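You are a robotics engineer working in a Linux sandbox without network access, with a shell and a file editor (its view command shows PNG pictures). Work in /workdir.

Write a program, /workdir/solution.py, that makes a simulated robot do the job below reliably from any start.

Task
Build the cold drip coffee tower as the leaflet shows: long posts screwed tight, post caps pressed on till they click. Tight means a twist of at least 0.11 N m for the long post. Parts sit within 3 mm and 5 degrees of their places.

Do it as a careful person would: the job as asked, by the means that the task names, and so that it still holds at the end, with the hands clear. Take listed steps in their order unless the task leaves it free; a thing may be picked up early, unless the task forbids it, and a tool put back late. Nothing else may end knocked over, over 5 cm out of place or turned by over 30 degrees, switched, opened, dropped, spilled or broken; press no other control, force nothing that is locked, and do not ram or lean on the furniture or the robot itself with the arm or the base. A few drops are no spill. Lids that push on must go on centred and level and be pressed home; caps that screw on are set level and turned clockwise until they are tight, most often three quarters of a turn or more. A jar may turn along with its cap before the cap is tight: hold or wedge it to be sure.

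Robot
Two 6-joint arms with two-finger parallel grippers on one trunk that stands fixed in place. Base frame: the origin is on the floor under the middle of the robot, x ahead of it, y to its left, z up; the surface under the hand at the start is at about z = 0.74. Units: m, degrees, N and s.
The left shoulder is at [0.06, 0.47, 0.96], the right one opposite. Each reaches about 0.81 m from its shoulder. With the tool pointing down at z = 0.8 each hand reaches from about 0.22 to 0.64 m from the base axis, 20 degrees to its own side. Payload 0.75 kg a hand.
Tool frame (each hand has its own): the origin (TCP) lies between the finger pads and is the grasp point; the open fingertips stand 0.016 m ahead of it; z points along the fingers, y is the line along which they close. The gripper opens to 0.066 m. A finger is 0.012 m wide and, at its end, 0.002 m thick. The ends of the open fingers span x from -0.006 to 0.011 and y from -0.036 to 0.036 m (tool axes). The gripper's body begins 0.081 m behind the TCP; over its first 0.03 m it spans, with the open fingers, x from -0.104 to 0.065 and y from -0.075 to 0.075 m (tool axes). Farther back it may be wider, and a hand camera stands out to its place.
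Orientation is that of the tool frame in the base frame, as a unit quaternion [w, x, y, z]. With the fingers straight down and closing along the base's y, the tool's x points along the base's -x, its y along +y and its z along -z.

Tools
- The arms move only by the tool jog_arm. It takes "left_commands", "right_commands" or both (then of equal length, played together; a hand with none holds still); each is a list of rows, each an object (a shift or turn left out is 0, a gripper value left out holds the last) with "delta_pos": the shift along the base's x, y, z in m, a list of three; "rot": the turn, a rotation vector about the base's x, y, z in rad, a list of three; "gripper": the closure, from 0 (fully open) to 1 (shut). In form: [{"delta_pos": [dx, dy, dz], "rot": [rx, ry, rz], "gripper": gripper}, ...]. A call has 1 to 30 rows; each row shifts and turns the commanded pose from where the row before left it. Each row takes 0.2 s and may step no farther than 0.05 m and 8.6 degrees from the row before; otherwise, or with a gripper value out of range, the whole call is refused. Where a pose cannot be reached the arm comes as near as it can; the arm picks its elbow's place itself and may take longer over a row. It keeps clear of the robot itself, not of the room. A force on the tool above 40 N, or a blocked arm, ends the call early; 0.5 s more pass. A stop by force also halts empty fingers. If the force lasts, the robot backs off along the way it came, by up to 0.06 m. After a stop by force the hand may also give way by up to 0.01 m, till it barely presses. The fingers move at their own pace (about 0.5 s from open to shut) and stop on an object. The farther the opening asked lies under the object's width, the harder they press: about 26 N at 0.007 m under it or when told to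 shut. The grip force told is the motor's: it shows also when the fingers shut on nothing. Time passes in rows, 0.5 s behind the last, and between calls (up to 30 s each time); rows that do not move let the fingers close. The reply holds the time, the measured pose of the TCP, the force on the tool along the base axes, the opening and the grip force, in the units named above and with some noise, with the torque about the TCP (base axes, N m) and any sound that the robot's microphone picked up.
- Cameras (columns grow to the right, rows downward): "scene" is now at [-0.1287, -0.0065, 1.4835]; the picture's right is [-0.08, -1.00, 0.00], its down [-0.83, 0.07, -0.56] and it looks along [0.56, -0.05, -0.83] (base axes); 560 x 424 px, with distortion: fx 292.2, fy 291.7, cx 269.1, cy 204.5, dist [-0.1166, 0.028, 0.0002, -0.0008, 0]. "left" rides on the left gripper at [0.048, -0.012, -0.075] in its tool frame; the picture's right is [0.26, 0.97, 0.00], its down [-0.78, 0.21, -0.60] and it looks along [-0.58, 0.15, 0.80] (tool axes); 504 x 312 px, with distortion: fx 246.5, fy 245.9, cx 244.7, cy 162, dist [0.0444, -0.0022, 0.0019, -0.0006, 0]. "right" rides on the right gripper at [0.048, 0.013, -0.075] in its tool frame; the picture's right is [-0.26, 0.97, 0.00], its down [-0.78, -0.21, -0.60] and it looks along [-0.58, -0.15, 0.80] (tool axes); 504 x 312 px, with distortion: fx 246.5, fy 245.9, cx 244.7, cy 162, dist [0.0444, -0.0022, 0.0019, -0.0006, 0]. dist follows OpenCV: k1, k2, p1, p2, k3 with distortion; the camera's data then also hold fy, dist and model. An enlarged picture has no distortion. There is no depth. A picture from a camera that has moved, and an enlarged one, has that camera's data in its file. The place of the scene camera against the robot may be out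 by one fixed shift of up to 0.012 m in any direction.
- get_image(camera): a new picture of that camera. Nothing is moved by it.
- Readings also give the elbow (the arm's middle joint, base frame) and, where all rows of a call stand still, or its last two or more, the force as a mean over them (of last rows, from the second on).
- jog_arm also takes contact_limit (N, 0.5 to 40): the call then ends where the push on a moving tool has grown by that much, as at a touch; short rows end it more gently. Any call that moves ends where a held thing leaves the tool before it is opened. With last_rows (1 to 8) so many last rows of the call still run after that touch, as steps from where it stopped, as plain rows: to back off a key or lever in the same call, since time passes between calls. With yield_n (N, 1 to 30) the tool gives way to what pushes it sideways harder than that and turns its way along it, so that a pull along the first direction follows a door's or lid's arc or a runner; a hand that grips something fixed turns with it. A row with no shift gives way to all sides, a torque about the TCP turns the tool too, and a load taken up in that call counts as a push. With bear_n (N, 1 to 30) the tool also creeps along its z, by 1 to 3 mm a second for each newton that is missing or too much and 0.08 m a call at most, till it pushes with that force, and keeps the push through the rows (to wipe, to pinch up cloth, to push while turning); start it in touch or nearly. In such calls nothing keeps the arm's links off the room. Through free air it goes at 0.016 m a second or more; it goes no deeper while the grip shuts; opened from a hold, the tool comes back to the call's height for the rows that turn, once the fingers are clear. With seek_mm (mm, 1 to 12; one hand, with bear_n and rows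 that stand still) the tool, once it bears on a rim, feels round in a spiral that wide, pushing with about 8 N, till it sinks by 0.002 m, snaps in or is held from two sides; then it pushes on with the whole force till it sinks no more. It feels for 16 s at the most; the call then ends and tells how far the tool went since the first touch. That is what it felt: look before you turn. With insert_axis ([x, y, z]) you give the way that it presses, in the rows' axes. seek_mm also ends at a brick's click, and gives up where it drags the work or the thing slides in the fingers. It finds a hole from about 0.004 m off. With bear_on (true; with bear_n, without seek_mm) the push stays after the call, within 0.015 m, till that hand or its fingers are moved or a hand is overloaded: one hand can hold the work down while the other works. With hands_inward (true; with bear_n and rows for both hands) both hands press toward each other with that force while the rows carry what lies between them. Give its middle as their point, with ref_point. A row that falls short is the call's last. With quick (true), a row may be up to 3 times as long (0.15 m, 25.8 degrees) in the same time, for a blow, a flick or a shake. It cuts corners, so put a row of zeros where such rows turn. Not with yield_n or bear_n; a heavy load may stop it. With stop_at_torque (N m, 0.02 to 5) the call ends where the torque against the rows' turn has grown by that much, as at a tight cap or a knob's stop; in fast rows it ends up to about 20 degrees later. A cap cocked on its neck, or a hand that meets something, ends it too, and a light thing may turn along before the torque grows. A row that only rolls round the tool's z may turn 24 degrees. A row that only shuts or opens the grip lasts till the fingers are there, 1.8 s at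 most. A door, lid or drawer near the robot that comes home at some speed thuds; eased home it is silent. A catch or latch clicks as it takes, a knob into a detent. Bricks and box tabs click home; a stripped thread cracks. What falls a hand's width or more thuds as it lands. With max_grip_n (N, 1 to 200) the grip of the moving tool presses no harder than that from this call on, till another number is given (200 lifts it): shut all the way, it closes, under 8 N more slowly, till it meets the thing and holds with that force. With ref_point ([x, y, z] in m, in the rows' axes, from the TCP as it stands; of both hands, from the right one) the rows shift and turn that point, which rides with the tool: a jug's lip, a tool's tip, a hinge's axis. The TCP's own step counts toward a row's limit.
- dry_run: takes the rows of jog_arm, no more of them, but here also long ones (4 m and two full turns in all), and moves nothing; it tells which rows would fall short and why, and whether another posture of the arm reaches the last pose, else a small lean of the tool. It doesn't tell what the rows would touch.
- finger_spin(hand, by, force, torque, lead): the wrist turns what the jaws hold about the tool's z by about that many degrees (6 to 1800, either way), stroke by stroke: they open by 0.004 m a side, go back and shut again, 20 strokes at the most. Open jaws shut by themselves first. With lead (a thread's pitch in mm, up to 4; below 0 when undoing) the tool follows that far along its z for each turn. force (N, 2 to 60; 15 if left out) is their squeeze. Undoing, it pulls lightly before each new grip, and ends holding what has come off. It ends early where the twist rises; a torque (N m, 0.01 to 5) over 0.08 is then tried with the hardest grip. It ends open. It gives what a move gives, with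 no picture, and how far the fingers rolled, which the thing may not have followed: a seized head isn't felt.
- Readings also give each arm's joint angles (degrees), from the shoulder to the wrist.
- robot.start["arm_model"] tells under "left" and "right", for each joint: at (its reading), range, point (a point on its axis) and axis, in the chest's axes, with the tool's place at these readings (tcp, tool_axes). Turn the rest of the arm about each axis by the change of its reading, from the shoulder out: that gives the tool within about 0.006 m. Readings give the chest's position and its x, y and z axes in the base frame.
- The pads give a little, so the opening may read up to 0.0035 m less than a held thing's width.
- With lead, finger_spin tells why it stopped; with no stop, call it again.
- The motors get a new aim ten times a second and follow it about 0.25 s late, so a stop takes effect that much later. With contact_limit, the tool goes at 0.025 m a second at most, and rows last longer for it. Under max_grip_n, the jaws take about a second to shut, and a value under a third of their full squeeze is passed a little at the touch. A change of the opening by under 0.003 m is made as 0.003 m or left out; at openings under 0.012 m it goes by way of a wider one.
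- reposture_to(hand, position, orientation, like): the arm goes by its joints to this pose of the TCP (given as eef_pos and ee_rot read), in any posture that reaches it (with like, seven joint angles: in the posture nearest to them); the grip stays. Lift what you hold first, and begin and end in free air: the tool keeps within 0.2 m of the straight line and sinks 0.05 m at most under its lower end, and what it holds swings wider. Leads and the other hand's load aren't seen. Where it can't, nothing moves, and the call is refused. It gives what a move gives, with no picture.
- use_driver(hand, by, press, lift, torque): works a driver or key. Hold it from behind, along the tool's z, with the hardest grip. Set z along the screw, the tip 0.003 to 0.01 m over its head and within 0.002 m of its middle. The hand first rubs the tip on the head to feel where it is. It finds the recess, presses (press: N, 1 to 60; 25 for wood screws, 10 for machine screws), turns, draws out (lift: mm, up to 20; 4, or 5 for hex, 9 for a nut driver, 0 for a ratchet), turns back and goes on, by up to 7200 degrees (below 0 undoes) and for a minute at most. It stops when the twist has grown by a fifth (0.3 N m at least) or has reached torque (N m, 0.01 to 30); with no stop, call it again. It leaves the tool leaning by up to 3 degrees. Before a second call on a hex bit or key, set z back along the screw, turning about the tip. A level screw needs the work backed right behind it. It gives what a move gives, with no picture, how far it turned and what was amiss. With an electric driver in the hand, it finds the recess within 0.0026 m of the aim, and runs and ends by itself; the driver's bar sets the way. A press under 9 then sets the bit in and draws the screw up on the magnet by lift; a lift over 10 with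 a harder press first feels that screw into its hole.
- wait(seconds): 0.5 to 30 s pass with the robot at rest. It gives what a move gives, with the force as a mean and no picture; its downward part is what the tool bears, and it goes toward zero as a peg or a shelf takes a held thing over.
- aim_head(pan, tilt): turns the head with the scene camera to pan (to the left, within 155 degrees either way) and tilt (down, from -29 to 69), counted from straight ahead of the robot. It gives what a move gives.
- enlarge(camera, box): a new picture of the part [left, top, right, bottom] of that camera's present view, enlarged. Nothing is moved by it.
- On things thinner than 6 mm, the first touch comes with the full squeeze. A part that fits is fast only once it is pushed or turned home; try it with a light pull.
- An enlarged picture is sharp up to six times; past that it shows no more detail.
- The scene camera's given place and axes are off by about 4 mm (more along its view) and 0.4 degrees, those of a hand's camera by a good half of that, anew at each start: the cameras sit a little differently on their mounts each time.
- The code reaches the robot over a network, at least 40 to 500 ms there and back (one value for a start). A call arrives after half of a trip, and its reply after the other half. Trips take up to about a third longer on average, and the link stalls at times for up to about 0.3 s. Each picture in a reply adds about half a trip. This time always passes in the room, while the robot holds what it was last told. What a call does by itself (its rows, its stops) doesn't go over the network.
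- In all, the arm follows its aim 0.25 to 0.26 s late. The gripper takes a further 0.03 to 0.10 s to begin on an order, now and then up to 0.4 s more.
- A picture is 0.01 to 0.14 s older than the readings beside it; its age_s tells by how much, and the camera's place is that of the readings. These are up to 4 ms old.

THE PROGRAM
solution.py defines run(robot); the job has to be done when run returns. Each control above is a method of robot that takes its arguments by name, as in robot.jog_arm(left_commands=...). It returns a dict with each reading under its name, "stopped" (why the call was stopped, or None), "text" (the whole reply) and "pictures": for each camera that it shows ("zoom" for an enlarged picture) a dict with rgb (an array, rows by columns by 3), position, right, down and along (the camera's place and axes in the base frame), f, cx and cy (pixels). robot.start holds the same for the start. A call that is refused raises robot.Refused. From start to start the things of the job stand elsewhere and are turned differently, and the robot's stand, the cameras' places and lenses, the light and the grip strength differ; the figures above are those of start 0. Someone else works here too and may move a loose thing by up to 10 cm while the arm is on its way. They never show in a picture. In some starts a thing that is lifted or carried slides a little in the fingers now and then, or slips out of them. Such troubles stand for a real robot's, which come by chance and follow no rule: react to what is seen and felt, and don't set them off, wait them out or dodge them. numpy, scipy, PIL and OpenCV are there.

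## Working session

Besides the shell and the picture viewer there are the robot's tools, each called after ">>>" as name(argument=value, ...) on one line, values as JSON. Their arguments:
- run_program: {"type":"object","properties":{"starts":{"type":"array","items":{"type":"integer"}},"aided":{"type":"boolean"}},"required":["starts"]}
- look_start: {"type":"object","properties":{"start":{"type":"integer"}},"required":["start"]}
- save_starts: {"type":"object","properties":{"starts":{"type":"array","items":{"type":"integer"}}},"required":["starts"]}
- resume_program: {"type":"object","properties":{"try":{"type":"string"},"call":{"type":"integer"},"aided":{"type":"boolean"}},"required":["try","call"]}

Start 0 reads:
time_s: 0.0
left_eef_pos: [0.353, 0.2239, 1.0785]
left_ee_rot: [-0.006, 0.001, 1.0, 0.005]
left_wrist_force: [-0.4, 0.3, 0.2]
left_torque: [-0.02, 0.02, 0.02]
left_finger_gap: 0.066
left_grasp_force: 0.2
left_joint angles: [40.0, 5.2, 0.0, 80.0, 0.0, 95.7, 39.9]
left_elbow: [0.1261, 0.414, 1.2531]
right_eef_pos: [0.3457, -0.0665, 0.9984]
right_ee_rot: [-0.005, -0.003, 1.0, -0.008]
right_wrist_force: [0.0, 0.7, -0.2]
right_torque: [0.01, 0.0, 0.01]
right_finger_gap: 0.066
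right_grasp_force: 0.0
right_joint angles: [54.7, 29.2, 0.0, 59.8, 0.0, 92.1, 54.4]
right_elbow: [0.174, -0.3081, 1.1931]
chest position: [-0.0001, 0.0001, 0.9601]
chest axes: [[1.0, -0.0002, 0.0], [0.0002, 1.0, 0.0], [0.0, 0.0, 1.0]]
head pan, tilt: [-4.8, 55.9]
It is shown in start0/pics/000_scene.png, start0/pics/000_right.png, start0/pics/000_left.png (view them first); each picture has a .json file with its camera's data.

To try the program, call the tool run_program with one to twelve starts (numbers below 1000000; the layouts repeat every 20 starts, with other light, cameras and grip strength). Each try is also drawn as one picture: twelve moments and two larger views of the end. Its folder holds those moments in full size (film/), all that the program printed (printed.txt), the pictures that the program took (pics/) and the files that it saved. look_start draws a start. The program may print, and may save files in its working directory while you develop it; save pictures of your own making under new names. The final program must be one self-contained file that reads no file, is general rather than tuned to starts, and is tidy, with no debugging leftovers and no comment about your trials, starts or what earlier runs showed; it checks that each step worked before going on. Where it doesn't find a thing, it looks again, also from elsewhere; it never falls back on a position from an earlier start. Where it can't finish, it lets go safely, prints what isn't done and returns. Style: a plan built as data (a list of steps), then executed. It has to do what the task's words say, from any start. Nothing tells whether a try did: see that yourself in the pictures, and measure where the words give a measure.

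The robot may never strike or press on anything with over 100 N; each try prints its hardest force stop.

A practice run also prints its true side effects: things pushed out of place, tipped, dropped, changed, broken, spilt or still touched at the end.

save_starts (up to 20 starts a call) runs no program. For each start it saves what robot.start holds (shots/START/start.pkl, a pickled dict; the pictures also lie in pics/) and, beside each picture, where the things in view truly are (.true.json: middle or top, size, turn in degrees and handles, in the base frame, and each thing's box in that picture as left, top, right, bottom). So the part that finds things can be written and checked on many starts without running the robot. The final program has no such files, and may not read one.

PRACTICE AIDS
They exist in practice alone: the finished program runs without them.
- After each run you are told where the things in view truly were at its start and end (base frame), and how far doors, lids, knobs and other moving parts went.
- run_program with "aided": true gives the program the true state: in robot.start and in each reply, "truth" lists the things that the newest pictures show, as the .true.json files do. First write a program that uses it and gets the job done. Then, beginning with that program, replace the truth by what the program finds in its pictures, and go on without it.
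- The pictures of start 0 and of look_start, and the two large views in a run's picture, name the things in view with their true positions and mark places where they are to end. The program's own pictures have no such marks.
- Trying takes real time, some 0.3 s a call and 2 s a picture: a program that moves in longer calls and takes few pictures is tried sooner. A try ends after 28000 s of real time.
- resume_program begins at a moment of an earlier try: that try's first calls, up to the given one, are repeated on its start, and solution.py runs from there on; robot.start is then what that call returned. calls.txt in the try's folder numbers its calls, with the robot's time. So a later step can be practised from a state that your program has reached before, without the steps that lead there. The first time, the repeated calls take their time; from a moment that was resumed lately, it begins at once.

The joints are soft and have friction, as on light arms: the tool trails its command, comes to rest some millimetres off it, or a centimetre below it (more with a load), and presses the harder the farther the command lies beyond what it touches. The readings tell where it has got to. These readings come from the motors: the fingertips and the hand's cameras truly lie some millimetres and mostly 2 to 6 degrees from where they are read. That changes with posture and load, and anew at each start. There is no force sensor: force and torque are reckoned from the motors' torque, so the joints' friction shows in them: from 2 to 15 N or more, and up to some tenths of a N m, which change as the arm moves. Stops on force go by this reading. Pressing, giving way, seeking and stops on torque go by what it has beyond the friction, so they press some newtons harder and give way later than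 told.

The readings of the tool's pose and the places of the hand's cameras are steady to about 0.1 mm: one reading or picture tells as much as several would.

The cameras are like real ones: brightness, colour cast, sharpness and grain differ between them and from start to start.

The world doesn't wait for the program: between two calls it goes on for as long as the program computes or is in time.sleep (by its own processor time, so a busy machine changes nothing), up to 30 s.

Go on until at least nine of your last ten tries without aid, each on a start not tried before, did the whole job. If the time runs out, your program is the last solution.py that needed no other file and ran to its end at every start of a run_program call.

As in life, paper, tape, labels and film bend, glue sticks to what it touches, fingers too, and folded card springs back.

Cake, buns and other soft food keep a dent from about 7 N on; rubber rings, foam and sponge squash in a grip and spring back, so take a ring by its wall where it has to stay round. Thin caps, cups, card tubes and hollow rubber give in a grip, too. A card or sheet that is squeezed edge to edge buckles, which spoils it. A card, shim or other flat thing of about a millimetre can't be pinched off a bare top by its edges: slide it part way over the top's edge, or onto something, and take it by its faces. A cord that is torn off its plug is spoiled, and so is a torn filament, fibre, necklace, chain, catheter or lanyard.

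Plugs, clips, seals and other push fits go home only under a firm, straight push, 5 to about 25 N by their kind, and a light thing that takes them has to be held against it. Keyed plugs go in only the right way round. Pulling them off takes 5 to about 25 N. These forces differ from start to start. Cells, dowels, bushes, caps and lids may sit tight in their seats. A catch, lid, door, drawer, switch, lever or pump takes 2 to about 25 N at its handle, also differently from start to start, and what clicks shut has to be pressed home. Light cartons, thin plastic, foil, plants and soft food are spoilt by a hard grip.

```bash
cd /workdir; ls -laR . | head -50; for f in start0/pics/*.json; do echo $f; cat $f; echo; done; nproc; python -V; pip list 2>/dev/null
```

```text
.:
total 16
drwxr-xr-x  4 agent agent 4096 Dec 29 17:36 .
drwxr-xr-x 22 root  root  4096 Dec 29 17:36 ..
drwxr-xr-x  2 agent agent 4096 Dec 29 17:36 pics
drwxr-xr-x  3 agent agent 4096 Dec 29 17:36 start0

./pics:
total 8
drwxr-xr-x 2 agent agent 4096 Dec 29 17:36 .
drwxr-xr-x 4 agent agent 4096 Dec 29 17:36 ..

./start0:
total 12
drwxr-xr-x 3 agent agent 4096 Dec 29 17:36 .
drwxr-xr-x 4 agent agent 4096 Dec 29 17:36 ..
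drwxr-xr-x 2 agent agent 4096 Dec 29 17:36 pics

./start0/pics:
total 768
drwxr-xr-x 2 agent agent   4096 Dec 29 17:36 .
drwxr-xr-x 3 agent agent   4096 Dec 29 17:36 ..
-rw-r--r-- 1 agent agent    277 Jan  1  1970 000_left.json
-rw-r--r-- 1 agent agent 227000 Jan  1  1970 000_left.png
-rw-r--r-- 1 agent agent    278 Jan  1  1970 000_right.json
-rw-r--r-- 1 agent agent 201523 Jan  1  1970 000_right.png
-rw-r--r-- 1 agent agent    278 Jan  1  1970 000_scene.json
-rw-r--r-- 1 agent agent 328492 Jan  1  1970 000_scene.png
start0/pics/000_left.json
{"position": [0.3065, 0.2119, 1.1539], "right": [-0.2558, 0.9667, 0.0122], "down": [0.7827, 0.1996, 0.5895], "along": [0.5674, 0.1604, -0.8077], "f": 246.5, "cx": 244.7, "cy": 162.0, "fy": 245.9, "dist": [0.0444, -0.0022, 0.0019, -0.0006, 0], "model": "radial", "age_s": 0.025}
start0/pics/000_right.json
{"position": [0.2991, -0.053, 1.0738], "right": [0.2494, 0.9683, -0.0172], "down": [0.7831, -0.1913, 0.5917], "along": [0.5696, -0.161, -0.8059], "f": 246.5, "cx": 244.7, "cy": 162.0, "fy": 245.9, "dist": [0.0444, -0.0022, 0.0019, -0.0006, 0], "model": "radial", "age_s": 0.017}
start0/pics/000_scene.json
{"position": [-0.1287, -0.0065, 1.4835], "right": [-0.0839, -0.9965, 0.0], "down": [-0.8252, 0.0695, -0.5605], "along": [0.5585, -0.047, -0.8281], "f": 292.2, "cx": 269.1, "cy": 204.5, "fy": 291.7, "dist": [-0.1166, 0.028, 0.0002, -0.0008, 0], "model": "radial", "age_s": 0.047}
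2
Python 3.13.15
```

View /workdir/start0/pics/000_scene.png

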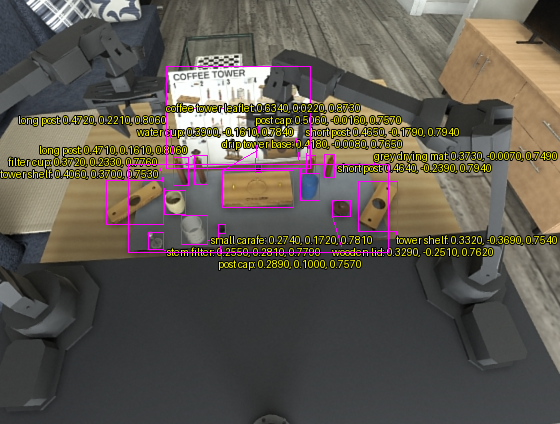

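View /workdir/start0/pics/000_right.png

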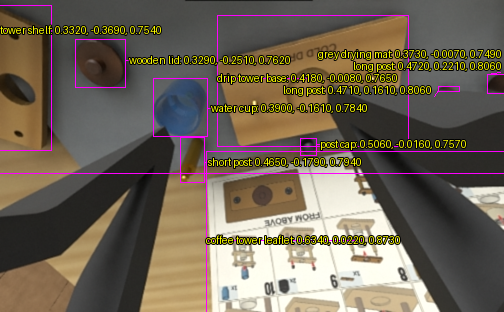

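View /workdir/start0/pics/000_left.png

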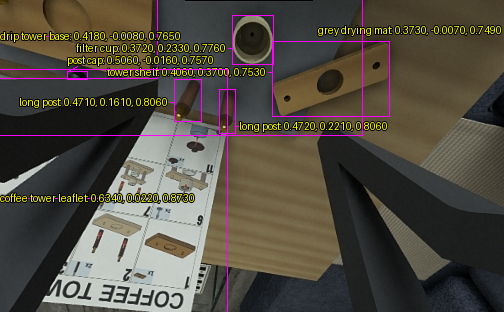

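```bash
cd /workdir; cat > solution.py <<'E'
import numpy as np, pickle
def run(robot):
    s=robot.start
    for k,v in s.items():
        if k not in('pictures',): print(k,':',v)
    print([m for m in dir(robot) if not m.startswith('_')])
    r=robot.jog_arm(right_commands=[{"delta_pos":[0,-0.04,0.01]}]*7, left_commands=[{"delta_pos":[0,0.02,0.0]}]*7)
    print(r['text']); print(r.keys(), r['pictures'].keys())
    r=robot.get_image(camera='scene')
    r=robot.enlarge(camera='scene',box=[160,60,320,180])
    print(r['text']); print({k:v for k,v in r['pictures']['zoom'].items() if k!='rgb'}, r['pictures']['zoom']['rgb'].shape)
    for b in ([160,60,245,125],[235,60,320,125],[160,110,245,175],[235,110,320,175],[100,150,250,260],[200,140,330,240],[290,140,420,250]):
        r=robot.enlarge(camera='scene',box=b)
E
python -c "import numpy,scipy,cv2,PIL;print(numpy.__version__,scipy.__version__,cv2.__version__,PIL.__version__)"; python -c "import matplotlib"; python -c "import torch"; python -c "import sklearn"; free -g; which gcc g++ cc
```

```text
2.3.5 1.16.1 4.12.0 12.3.0
               total        used        free      shared  buff/cache   available
Mem:               3           0           3           0           0           3
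Swap:              0           0           0Traceback (most recent call last):
  File "<string>", line 1, in <module>
    import matplotlib
ModuleNotFoundError: No module named 'matplotlib'
Traceback (most recent call last):
  File "<string>", line 1, in <module>
    import torch
ModuleNotFoundError: No module named 'torch'
Traceback (most recent call last):
  File "<string>", line 1, in <module>
    import sklearn
ModuleNotFoundError: No module named 'sklearn'
which: no gcc in (/usr/local/sbin:/usr/local/bin:/usr/sbin:/usr/bin:/sbin:/bin)
which: no g++ in (/usr/local/sbin:/usr/local/bin:/usr/sbin:/usr/bin:/sbin:/bin)
which: no cc in (/usr/local/sbin:/usr/local/bin:/usr/sbin:/usr/bin:/sbin:/bin)
```

>>> run_program(starts=[0], aided=true)

```text
start 0: the program ran to its end; ended at 8 s after 10 calls; force stops 0; side effects: none; picture: runs/001_start0/film.png
truly, at the start (base frame, m): drip tower base middle [0.418, -0.008, 0.765], turned -91.0 degrees; small carafe middle [0.274, 0.172, 0.781], turned -13.0 degrees; short post middle [0.465, -0.179, 0.794], turned -91.0 degrees; tower shelf middle [0.406, 0.37, 0.753], turned 125.0 degrees; short post middle [0.464, -0.239, 0.794], turned -91.0 degrees; tower shelf middle [0.332, -0.369, 0.754], turned -39.0 degrees; filter cup middle [0.372, 0.233, 0.776], turned -91.0 degrees; stem filter middle [0.255, 0.281, 0.779], turned 75.0 degrees; water cup middle [0.39, -0.161, 0.784], turned -20.0 degrees; wooden lid middle [0.329, -0.251, 0.762], turned -91.0 degrees; long post middle [0.471, 0.161, 0.806], turned -91.0 degrees; post cap middle [0.506, -0.016, 0.757], turned 38.0 degrees; long post middle [0.472, 0.221, 0.806], turned -91.0 degrees; post cap middle [0.289, 0.1, 0.757], turned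 -165.0 degrees; grey drying mat middle [0.373, -0.007, 0.749], turned -91.0 degrees; coffee tower leaflet middle [0.634, 0.022, 0.873], turned -90.0 degrees
truly, at the end (base frame, m): drip tower base middle [0.418, -0.008, 0.765], turned -91.0 degrees; small carafe middle [0.274, 0.172, 0.781], turned -13.0 degrees; short post middle [0.465, -0.179, 0.794], turned -91.0 degrees; tower shelf middle [0.406, 0.37, 0.753], turned 125.0 degrees; short post middle [0.464, -0.239, 0.794], turned -91.0 degrees; tower shelf middle [0.332, -0.369, 0.754], turned -39.0 degrees; filter cup middle [0.372, 0.233, 0.776], turned -91.0 degrees; stem filter middle [0.255, 0.281, 0.779], turned 75.0 degrees; water cup middle [0.39, -0.161, 0.784], turned -20.0 degrees; wooden lid middle [0.329, -0.251, 0.762], turned -91.0 degrees; long post middle [0.471, 0.161, 0.806], turned -91.0 degrees; post cap middle [0.506, -0.016, 0.757], turned 38.0 degrees; long post middle [0.472, 0.221, 0.806], turned -91.0 degrees; post cap middle [0.289, 0.1, 0.757], turned -165.0 degrees
 0.0019, 0.0117], [0.002, 1.0, 0.0098], [-0.0117, 0.0098, -0.9999]]}, 'right': {'at': [54.7, 29.18, 0.0, 59.83, 0.02, 92.06, 54.39], 'range': [[-175.0, 175.0], [-104.0, 70.0], [0.0, 0.0], [2.0, 178.0], [-175.0, 175.0], [-105.0, 126.0], [-175.0, 175.0]], 'point': [[0.06, -0.47, -0.0481], [0.06, -0.47, 0.0], [0.06, -0.47, 0.0], [0.1746, -0.3082, 0.2329], [0.2901, -0.145, 0.2364], [0.3479, -0.0634, 0.2381], [0.3467, -0.065, 0.1334]], 'axis': [[0.0, 0.0, 1.0], [-0.8161, 0.5779, 0.0], [0.0, 0.0, 0.0], [-0.8161, 0.5779, 0.0], [0.5778, 0.816, 0.0173], [-0.8161, 0.5779, 0.0004], [-0.0111, -0.015, -0.9998]], 'slides': [False, False, False, False, False, False, False], 'tcp': [0.3458, -0.0664, 0.0384], 'tool_axes': [[-0.9999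, -0.0046, 0.0104], [-0.0048, 0.9999, -0.0149], [-0.0103, -0.015, -0.9998]]}}
['Refused', 'start']
time_s: 2.2
left_eef_pos: [0.3533, 0.3628, 1.078]
left_ee_rot: [-0.008, 0.001, 1.0, 0.003]
left_wrist_force: [10.7, -3.2, 5.7]
left_torque: [0.01, 0.27, 0.02]
left_finger_gap: 0.066
left_grasp_force: 0.1
left_joint angles: [20.1, -8.2, 0.0, 95.9, 0.0, 93.4, 19.9]
left_elbow: [0.0752, 0.4649, 1.2652]
right_eef_pos: [0.3469, -0.3438, 1.0706]
right_ee_rot: [-0.007, -0.001, 1.0, -0.003]
right_wrist_force: [8.8, 3.6, 3.5]
right_torque: [0.08, -0.25, -0.02]
right_finger_gap: 0.066
right_grasp_force: 0.0
right_joint angles: [23.8, -8.1, 0.0, 97.2, 0.0, 91.9, 23.6]
right_elbow: [0.075, -0.463, 1.2651]
left joints allow a turn about the tool's z of: [190.0, -150.0]
right joints allow a turn about the tool's z of: [150.0, -190.0]
chest position: [-0.0001, 0.0001, 0.9601]
chest axes: [[1.0, 0.0, 0.0], [0.0, 1.0, 0.0], [0.0, 0.0, 1.0]]
head pan, tilt: [-4.8, 55.9]
dict_keys(['stopped', 'text', 'time_s', 'left_eef_pos', 'left_ee_rot', 'left_wrist_force', 'left_torque', 'left_finger_gap', 'left_grasp_force', 'left_joint angles', 'left_elbow', 'right_eef_pos', 'right_ee_rot', 'right_wrist_force', 'right_torque', 'right_finger_gap', 'right_grasp_force', 'right_joint angles', 'right_elbow', "left joints allow a turn about the tool's z of", "right joints allow a turn about the tool's z of", 'chest position', 'chest axes', 'head pan, tilt', 'truth', 'pictures']) dict_keys([])
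3.31 times; it has an f, cx and cy of its own
{'position': array([-0.1287, -0.0065,  1.4835]), 'right': array([-0.0837, -0.9965,  0.    ]), 'down': array([-0.8252,  0.0693, -0.5605]), 'along': array([ 0.5586, -0.0469, -0.8281]), 'f': 968.2, 'cx': 381.4, 'cy': 501.4, 'age_s': 0.038} (420, 560, 3)
```

>>> save_starts(starts=[0,1,2,3,4,5,6,7,8,9])

```text
shots/0: start.pkl, pics/000_scene.true.json, pics/000_right.true.json, pics/000_left.true.json
shots/1: start.pkl, pics/000_scene.true.json, pics/000_right.true.json, pics/000_left.true.json
shots/2: start.pkl, pics/000_scene.true.json, pics/000_right.true.json, pics/000_left.true.json
shots/3: start.pkl, pics/000_scene.true.json, pics/000_right.true.json, pics/000_left.true.json
shots/4: start.pkl, pics/000_scene.true.json, pics/000_right.true.json, pics/000_left.true.json
shots/5: start.pkl, pics/000_scene.true.json, pics/000_right.true.json, pics/000_left.true.json
shots/6: start.pkl, pics/000_scene.true.json, pics/000_right.true.json, pics/000_left.true.json
shots/7: start.pkl, pics/000_scene.true.json, pics/000_right.true.json, pics/000_left.true.json
shots/8: start.pkl, pics/000_scene.true.json, pics/000_right.true.json, pics/000_left.true.json
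shots/9: start.pkl, pics/000_scene.true.json, pics/000_right.true.json, pics/000_left.true.json
```

```bash
cd /workdir; ls -R runs | head -50; cat runs/001_start0/printed.txt | cut -c1-3000; cat shots/0/pics/000_scene.true.json
```

```text
runs:
001_start0

runs/001_start0:
calls.txt
film
film.png
pics
printed.txt
solution.py

runs/001_start0/film:
00_0s.png
01_0s.png
02_3s.png
03_3s.png
04_3s.png
05_3s.png
06_8s.png
07_8s.png
08_8s.png
09_8s.png
10_8s.png
11_8s.png

runs/001_start0/pics:
000_left.json
000_left.png
000_right.json
000_right.png
000_scene.json
000_scene.png
002_scene.json
002_scene.png
003_zoom.json
003_zoom.png
004_zoom.json
004_zoom.png
005_zoom.json
005_zoom.png
006_zoom.json
006_zoom.png
007_zoom.json
007_zoom.png
008_zoom.json
008_zoom.png
009_zoom.json
009_zoom.png
010_zoom.json
010_zoom.png
stopped : None
text : time_s: 0.0
left_eef_pos: [0.353, 0.2239, 1.0785]
left_ee_rot: [-0.006, 0.001, 1.0, 0.005]
left_wrist_force: [-0.4, 0.3, 0.2]
left_torque: [-0.02, 0.02, 0.02]
left_finger_gap: 0.066
left_grasp_force: 0.2
left_joint angles: [40.0, 5.2, 0.0, 80.0, 0.0, 95.7, 39.9]
left_elbow: [0.1261, 0.414, 1.2531]
right_eef_pos: [0.3457, -0.0665, 0.9984]
right_ee_rot: [-0.005, -0.003, 1.0, -0.008]
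right_wrist_force: [0.0, 0.7, -0.2]
right_torque: [0.01, 0.0, 0.01]
right_finger_gap: 0.066
right_grasp_force: 0.0
right_joint angles: [54.7, 29.2, 0.0, 59.8, 0.0, 92.1, 54.4]
right_elbow: [0.174, -0.3081, 1.1931]
chest position: [-0.0001, 0.0001, 0.9601]
chest axes: [[1.0, -0.0002, 0.0], [0.0002, 1.0, 0.0], [0.0, 0.0, 1.0]]
head pan, tilt: [-4.8, 55.9]
time_s : 0.0
left_eef_pos : [0.353, 0.2239, 1.0785]
left_ee_rot : [-0.006, 0.001, 1.0, 0.005]
left_wrist_force : [-0.4, 0.3, 0.2]
left_torque : [-0.02, 0.02, 0.02]
left_finger_gap : 0.066
left_grasp_force : 0.2
left_joint angles : [40.0, 5.2, 0.0, 80.0, 0.0, 95.7, 39.9]
left_elbow : [0.1261, 0.414, 1.2531]
right_eef_pos : [0.3457, -0.0665, 0.9984]
right_ee_rot : [-0.005, -0.003, 1.0, -0.008]
right_wrist_force : [0.0, 0.7, -0.2]
right_torque : [0.01, 0.0, 0.01]
right_finger_gap : 0.066
right_grasp_force : 0.0
right_joint angles : [54.7, 29.2, 0.0, 59.8, 0.0, 92.1, 54.4]
right_elbow : [0.174, -0.3081, 1.1931]
chest position : [-0.0001, 0.0001, 0.9601]
chest axes : [[1.0, -0.0002, 0.0], [0.0002, 1.0, 0.0], [0.0, 0.0, 1.0]]
head pan, tilt : [-4.8, 55.9]
truth : [{'name': 'drip tower base', 'centre': [0.418, -0.008, 0.765], 'size': [0.21, 0.116, 0.034], 'yaw': -91.0, 'tilt': 0, 'foot_top_z': [0.748, 0.782]}, {'name': 'small carafe', 'centre': [0.274, 0.172, 0.781], 'size': [0.056, 0.056, 0.066], 'yaw': -13.0, 'tilt': 0, 'foot_top_z': [0.748, 0.814]}, {'name': 'short post', 'centre': [0.465, -0.179, 0.794], 'size': [0.02, 0.02, 0.092], 'yaw': -91.0, 'tilt': 0, 'foot_top_z': [0.748, 0.84]}, {'name': 'tower shelf', 'centre': [0.406, 0.37, 0.753], 'size': [0.176, 0.056, 0.012], 'yaw': 125.0, 'tilt': 5, 'foot_top_z': [0.74, 0.767]}, {'name': 'short post', 'centre': [0.464, -0.239, 0.794], 'size': [0.02, 0.02, 0.092], 'yaw': -91.0,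 'tilt': 0, 'foot_top_z': [0.748, 0.84]}, {'name': 'tower shelf', 'centre': [0.332, -0.369, 0.754], 'size': [0.176, 0.056, 0.012], 'yaw': -39.0, 'tilt': 0, 'foot_top_z': [0.748, 0.76]}, {'name': 'filter cup', 'centre': [0.372, 0.233, 0.776], 'size': [0.052, 0.052, 0.056], 'yaw': -91.0, 'tilt': 0, 'foot_top_z': [0.748, 0.804]}, {'name': 'stem filter', 'centre': [0.255, 0.281, 0.779], 'size': [0.032, 0.032, 0.062], 'yaw': 75.0, 'tilt': 0, 'foot_top_z': [0.748, 0.81]}, {'name': 'water cup', 'centre': [0.39, -0.161, 0.784], 'size': [0.052, 0.052, 0.072], 'yaw': -20.0, 'tilt': 0, 'foot_top_z': [0.748, 0.82]}, {'name': 'wooden lid', 'centre': [0.329, -0.251, 0.762], 'size': [0.054, 0.054, 0.028], 'yaw': -91.0, 'tilt': 0, 'foot_top_z': [0.748, 0.776]}, {'name': 'long post', 'centre': [0.471, 0.161, 0.806], 'size': [0.02, 0.02, 0.117], 'yaw': -91.0, 'tilt': 0, 'foot_top_z': [0.748, 0.865]}, {'name': 'post cap', 'centre': [0.506, -0.016, 0.757], 'size': [0.02, 0.02, 0.019], 'yaw': 38.0, 'tilt': 0, 'foot_top_z': [0.748, 0.767]}, {'name': 'long post', 'centre': [0.472, 0.221, 0.806], 'size': [0.02, 0.02, 0.117], 'yaw': -91.0, 'tilt': 0, 'foot_top_z': [0.748, 0.865]}, {'name': 'post cap', 'centre': [0.289, 0.1, 0.757], 'size': [0.02, 0.02, 0.019], 'yaw': -165.0, 'tilt': 0, 'foot_top_z': [0.748, 0.767]}, {'name': 'grey drying mat', 'centre': [0.373, -0.007, 0.749], 'size': [0.74, 0.276, 0.019], 'yaw': -91.0, 'tilt': 0, 'foot_top_z': [0.74, 0.759]}, {'name': 'coffee tower leaflet', 'centre': [0.634, 0.022, 0.873], 'size': [0.42, 0.193, 0.265], 'yaw': -90.0, 'tilt': 0, 'foot_top_z': [0.74, 1.005]}]
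arm_model : {'left': {'at': [40.01, 5.21, 0.0, 80.04, 0.03, 95.65, 39.85], 'range': [[-175.0, 175.0], [-104.0, 70.0], [0.0, 0.0], [2.0, 178.0], [-175.0, 175.0], [-105.0, 126.0], [-175.0, 175.0]], 'point': [[0.06, 0.47, -0.048], [0.06, 0.47, 0.0], [0.06, 0.47, 0.0], [0.1263, 0.4143, 0.2933], [0.279, 0.2862, 0.3099], [0.3553, 0.2221, 0.3181], [0.354, 0.2232, 0.2134]], 'axis': [[0.0, 0.0, -1.0], [0.6429, 0.766, 0.0], [0.0, 0.0, 0.0], [0.6429, 0.766, 0.0], [-0.7633, 0.6407, -0.0827], [0.6429, 0.7659, -0.0006], [0.0125, -0.0098, 0.9999]], 'slides': [False, False, False, False, False, False, False], 'tcp': [0.3529, 0.2241, 0.1184], 'tool_axes': [[-0.9999, 0.0019, 0.0117], [0.002, 1.0, 0.0098], [-0.0117, 0.0098, -0.9999]]}, 'right': {'at': [54.7, 29.18, 0.0, 59.83, 0.02, 92.06, 54.39], 'range': [[-175.0, 175.0], [-104.0, 70.0], [0.0, 0.0], [2.0, 178.0], [-175.0, 175.0], [-105.0, 126.0], [-175.0, 175.0]], 'point': [[0.06, -0.47, -0.0481], [0.06, -0.47, 0.0], [0.06, -0.47, 0.0], [0.1746, -0.3082, 0.2329], [0.2901, -0.145, 0.2364], [0.3479, -0.0634, 0.2381], [0.3467, -0.065, 0.1334]], 'axis': [[0.0, 0.0, 1.0], [-0.8161, 0.5779, 0.0], [0.0, 0.0, 0.0], [-0.8161, 0.5779, 0.0], [0.5778, 0.816, 0.0173], [-0.8161, 0.5779, 0.0004], [-0.0111, -0.015, -0.9998]], 'slides': [False, False, False, False, False, False, False], 'tcp': [0.3458, -0.0664, 0.0384], 'tool_axes': [[-0.9999, -0.0046, 0.0104], [-0.0048, 0.9999, -0.0149], [-0.0103, -0.015, -0.9998]]}}
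['Refused', 'start']
time_s: 2.2
left_eef_pos: [0.3533, 0.3628, 1.078]
left_ee_rot: [-0.008, 0.001, 1.0, 0.003]
left_wrist_force: [10.7, -3.2, 5.7]
left_torque: [0.01, 0.27, 0.02]
left_finger_gap: 0.066
left_grasp_force: 0.1
left_joint angles: [20.1, -8.2, 0.0, 95.9, 0.0, 93.4, 19.9]
left_elbow: [0.0752, 0.4649, 1.2652]
right_eef_pos: [0.3469, -0.3438, 1.0706]
right_ee_rot: [-0.007, -0.001, 1.0, -0.003]
right_wrist_force: [8.8, 3.6, 3.5]
right_torque: [0.08, -0.25, -0.02]
right_finger_gap: 0.066
right_grasp_force: 0.0
right_joint angles: [23.8, -8.1, 0.0, 97.2, 0.0, 91.9, 23.6]
right_elbow: [0.075, -0.463, 1.2651]
left joints allow a turn about the tool's z of: [190.0, -150.0]
right joints allow a turn about the tool's z of: [150.0, -190.0]
chest position: [-0.0001, 0.0001, 0.9601]
chest axes: [[1.0, 0.0, 0.0], [0.0, 1.0, 0.0], [0.0, 0.0, 1.0]]
head pan, tilt: [-4.8, 55.9]
dict_keys(['stopped', 'text', 'time_s', 'left_eef_pos', 'left_ee_rot', 'left_wrist_force', 'left_torque', 'left_finger_gap', 'left_grasp_force', 'left_joint angles', 'left_elbow', 'right_eef_pos', 'right_ee_rot', 'right_wrist_force', 'right_torque', 'right_finger_gap', 'right_grasp_force', 'right_joint angles', 'right_elbow', "left joints allow a turn about the tool's z of", "right joints allow a turn about the tool's z of", 'chest position', 'chest axes', 'head pan, tilt', 'truth', 'pictures']) dict_keys([])
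3.31 times; it has an f, cx and cy of its own
{'position': array([-0.1287, -0.0065,  1.4835]), 'right': array([-0.0837, -0.9965,  0.    ]), 'down': array([-0.8252,  0.0693, -0.5605]), 'along': array([ 0.5586, -0.0469, -0.8281]), 'f': 968.2, 'cx': 381.4, 'cy': 501.4, 'age_s': 0.038} (420, 560, 3)
{"time_s": 0.0, "things": [{"name": "drip tower base", "centre": [0.418, -0.008, 0.765], "size": [0.21, 0.116, 0.034], "yaw": -91.0, "tilt": 0, "foot_top_z": [0.748, 0.782], "box": [222, 170, 293, 207]}, {"name": "small carafe", "centre": [0.274, 0.172, 0.781], "size": [0.056, 0.056, 0.066], "yaw": -13.0, "tilt": 0, "foot_top_z": [0.748, 0.814], "box": [181, 215, 207, 244]}, {"name": "short post", "centre": [0.465, -0.179, 0.794], "size": [0.02, 0.02, 0.092], "yaw": -91.0, "tilt": 0, "foot_top_z": [0.748, 0.84], "box": [306, 155, 315, 173]}, {"name": "tower shelf", "centre": [0.406, 0.37, 0.753], "size": [0.176, 0.056, 0.012], "yaw": 125.0, "tilt": 5, "foot_top_z": [0.74, 0.767], "box": [106, 180, 163, 224]}, {"name": "short post", "centre": [0.464, -0.239, 0.794], "size": [0.02, 0.02, 0.092], "yaw": -91.0, "tilt": 0, "foot_top_z": [0.748, 0.84], "box": [324, 154, 334, 177]}, {"name": "tower shelf", "centre": [0.332, -0.369, 0.754], "size": [0.176, 0.056, 0.012], "yaw": -39.0, "tilt": 0, "foot_top_z": [0.748, 0.76], "box": [358, 181, 397, 231]}, {"name": "filter cup", "centre": [0.372, 0.233, 0.776], "size": [0.052, 0.052, 0.056], "yaw": -91.0, "tilt": 0, "foot_top_z": [0.748, 0.804], "box": [164, 190, 185, 214]}, {"name": "stem filter", "centre": [0.255, 0.281, 0.779], "size": [0.032, 0.032, 0.062], "yaw": 75.0, "tilt": 0, "foot_top_z": [0.748, 0.81], "box": [148, 232, 163, 249]}, {"name": "water cup", "centre": [0.39, -0.161, 0.784], "size": [0.052, 0.052, 0.072], "yaw": -20.0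, "tilt": 0, "foot_top_z": [0.748, 0.82], "box": [300, 173, 319, 200]}, {"name": "wooden lid", "centre": [0.329, -0.251, 0.762], "size": [0.054, 0.054, 0.028], "yaw": -91.0, "tilt": 0, "foot_top_z": [0.748, 0.776], "box": [332, 200, 350, 216]}, {"name": "long post", "centre": [0.471, 0.161, 0.806], "size": [0.02, 0.02, 0.117], "yaw": -91.0, "tilt": 0, "foot_top_z": [0.748, 0.865], "box": [194, 155, 207, 184]}, {"name": "post cap", "centre": [0.506, -0.016, 0.757], "size": [0.02, 0.02, 0.019], "yaw": 38.0, "tilt": 0, "foot_top_z": [0.748, 0.767], "box": [255, 164, 261, 172]}, {"name": "long post", "centre": [0.472, 0.221, 0.806], "size": [0.02, 0.02, 0.117], "yaw": -91.0, "tilt": 0, "foot_top_z": [0.748, 0.865], "box": [173, 157, 188, 185]}, {"name": "post cap", "centre": [0.289, 0.1, 0.757], "size": [0.02, 0.02, 0.019], "yaw": -165.0, "tilt": 0, "foot_top_z": [0.748, 0.767], "box": [218, 224, 225, 233]}, {"name": "grey drying mat", "centre": [0.373, -0.007, 0.749], "size": [0.74, 0.276, 0.019], "yaw": -91.0, "tilt": 0, "foot_top_z": [0.74, 0.759], "box": [128, 164, 388, 252]}, {"name": "coffee tower leaflet", "centre": [0.634, 0.022, 0.873], "size": [0.42, 0.193, 0.265], "yaw": -90.0, "tilt": 0, "foot_top_z": [0.74, 1.005], "box": [166, 66, 310, 168]}]}
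```

View /workdir/runs/001_start0/pics/003_zoom.png

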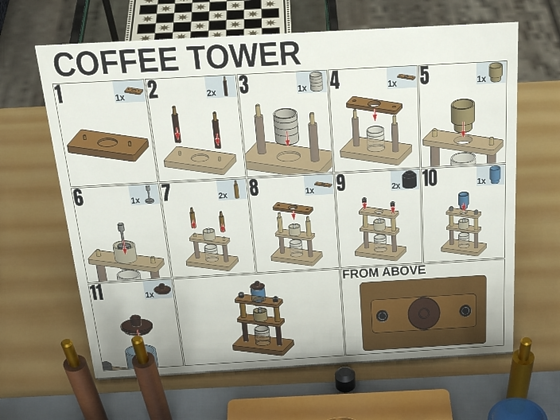

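```bash
cd /workdir; python -c "
import cv2,numpy as np
I=[cv2.imread(f'runs/001_start0/pics/{i:03d}_zoom.png') for i in range(4,11)]
print([i.shape for i in I])
cv2.imwrite('pics/a.png',np.vstack([np.hstack(I[0:2]),np.hstack(I[2:4])]))
H=max(i.shape[0] for i in I[4:])
cv2.imwrite('pics/b.png',np.hstack([cv2.copyMakeBorder(i,0,H-i.shape[0],0,0,0) for i in I[4:]]))
"
```

```text
[(420, 560, 3), (420, 560, 3), (420, 560, 3), (420, 560, 3), (420, 560, 3), (420, 560, 3), (420, 560, 3)]
```

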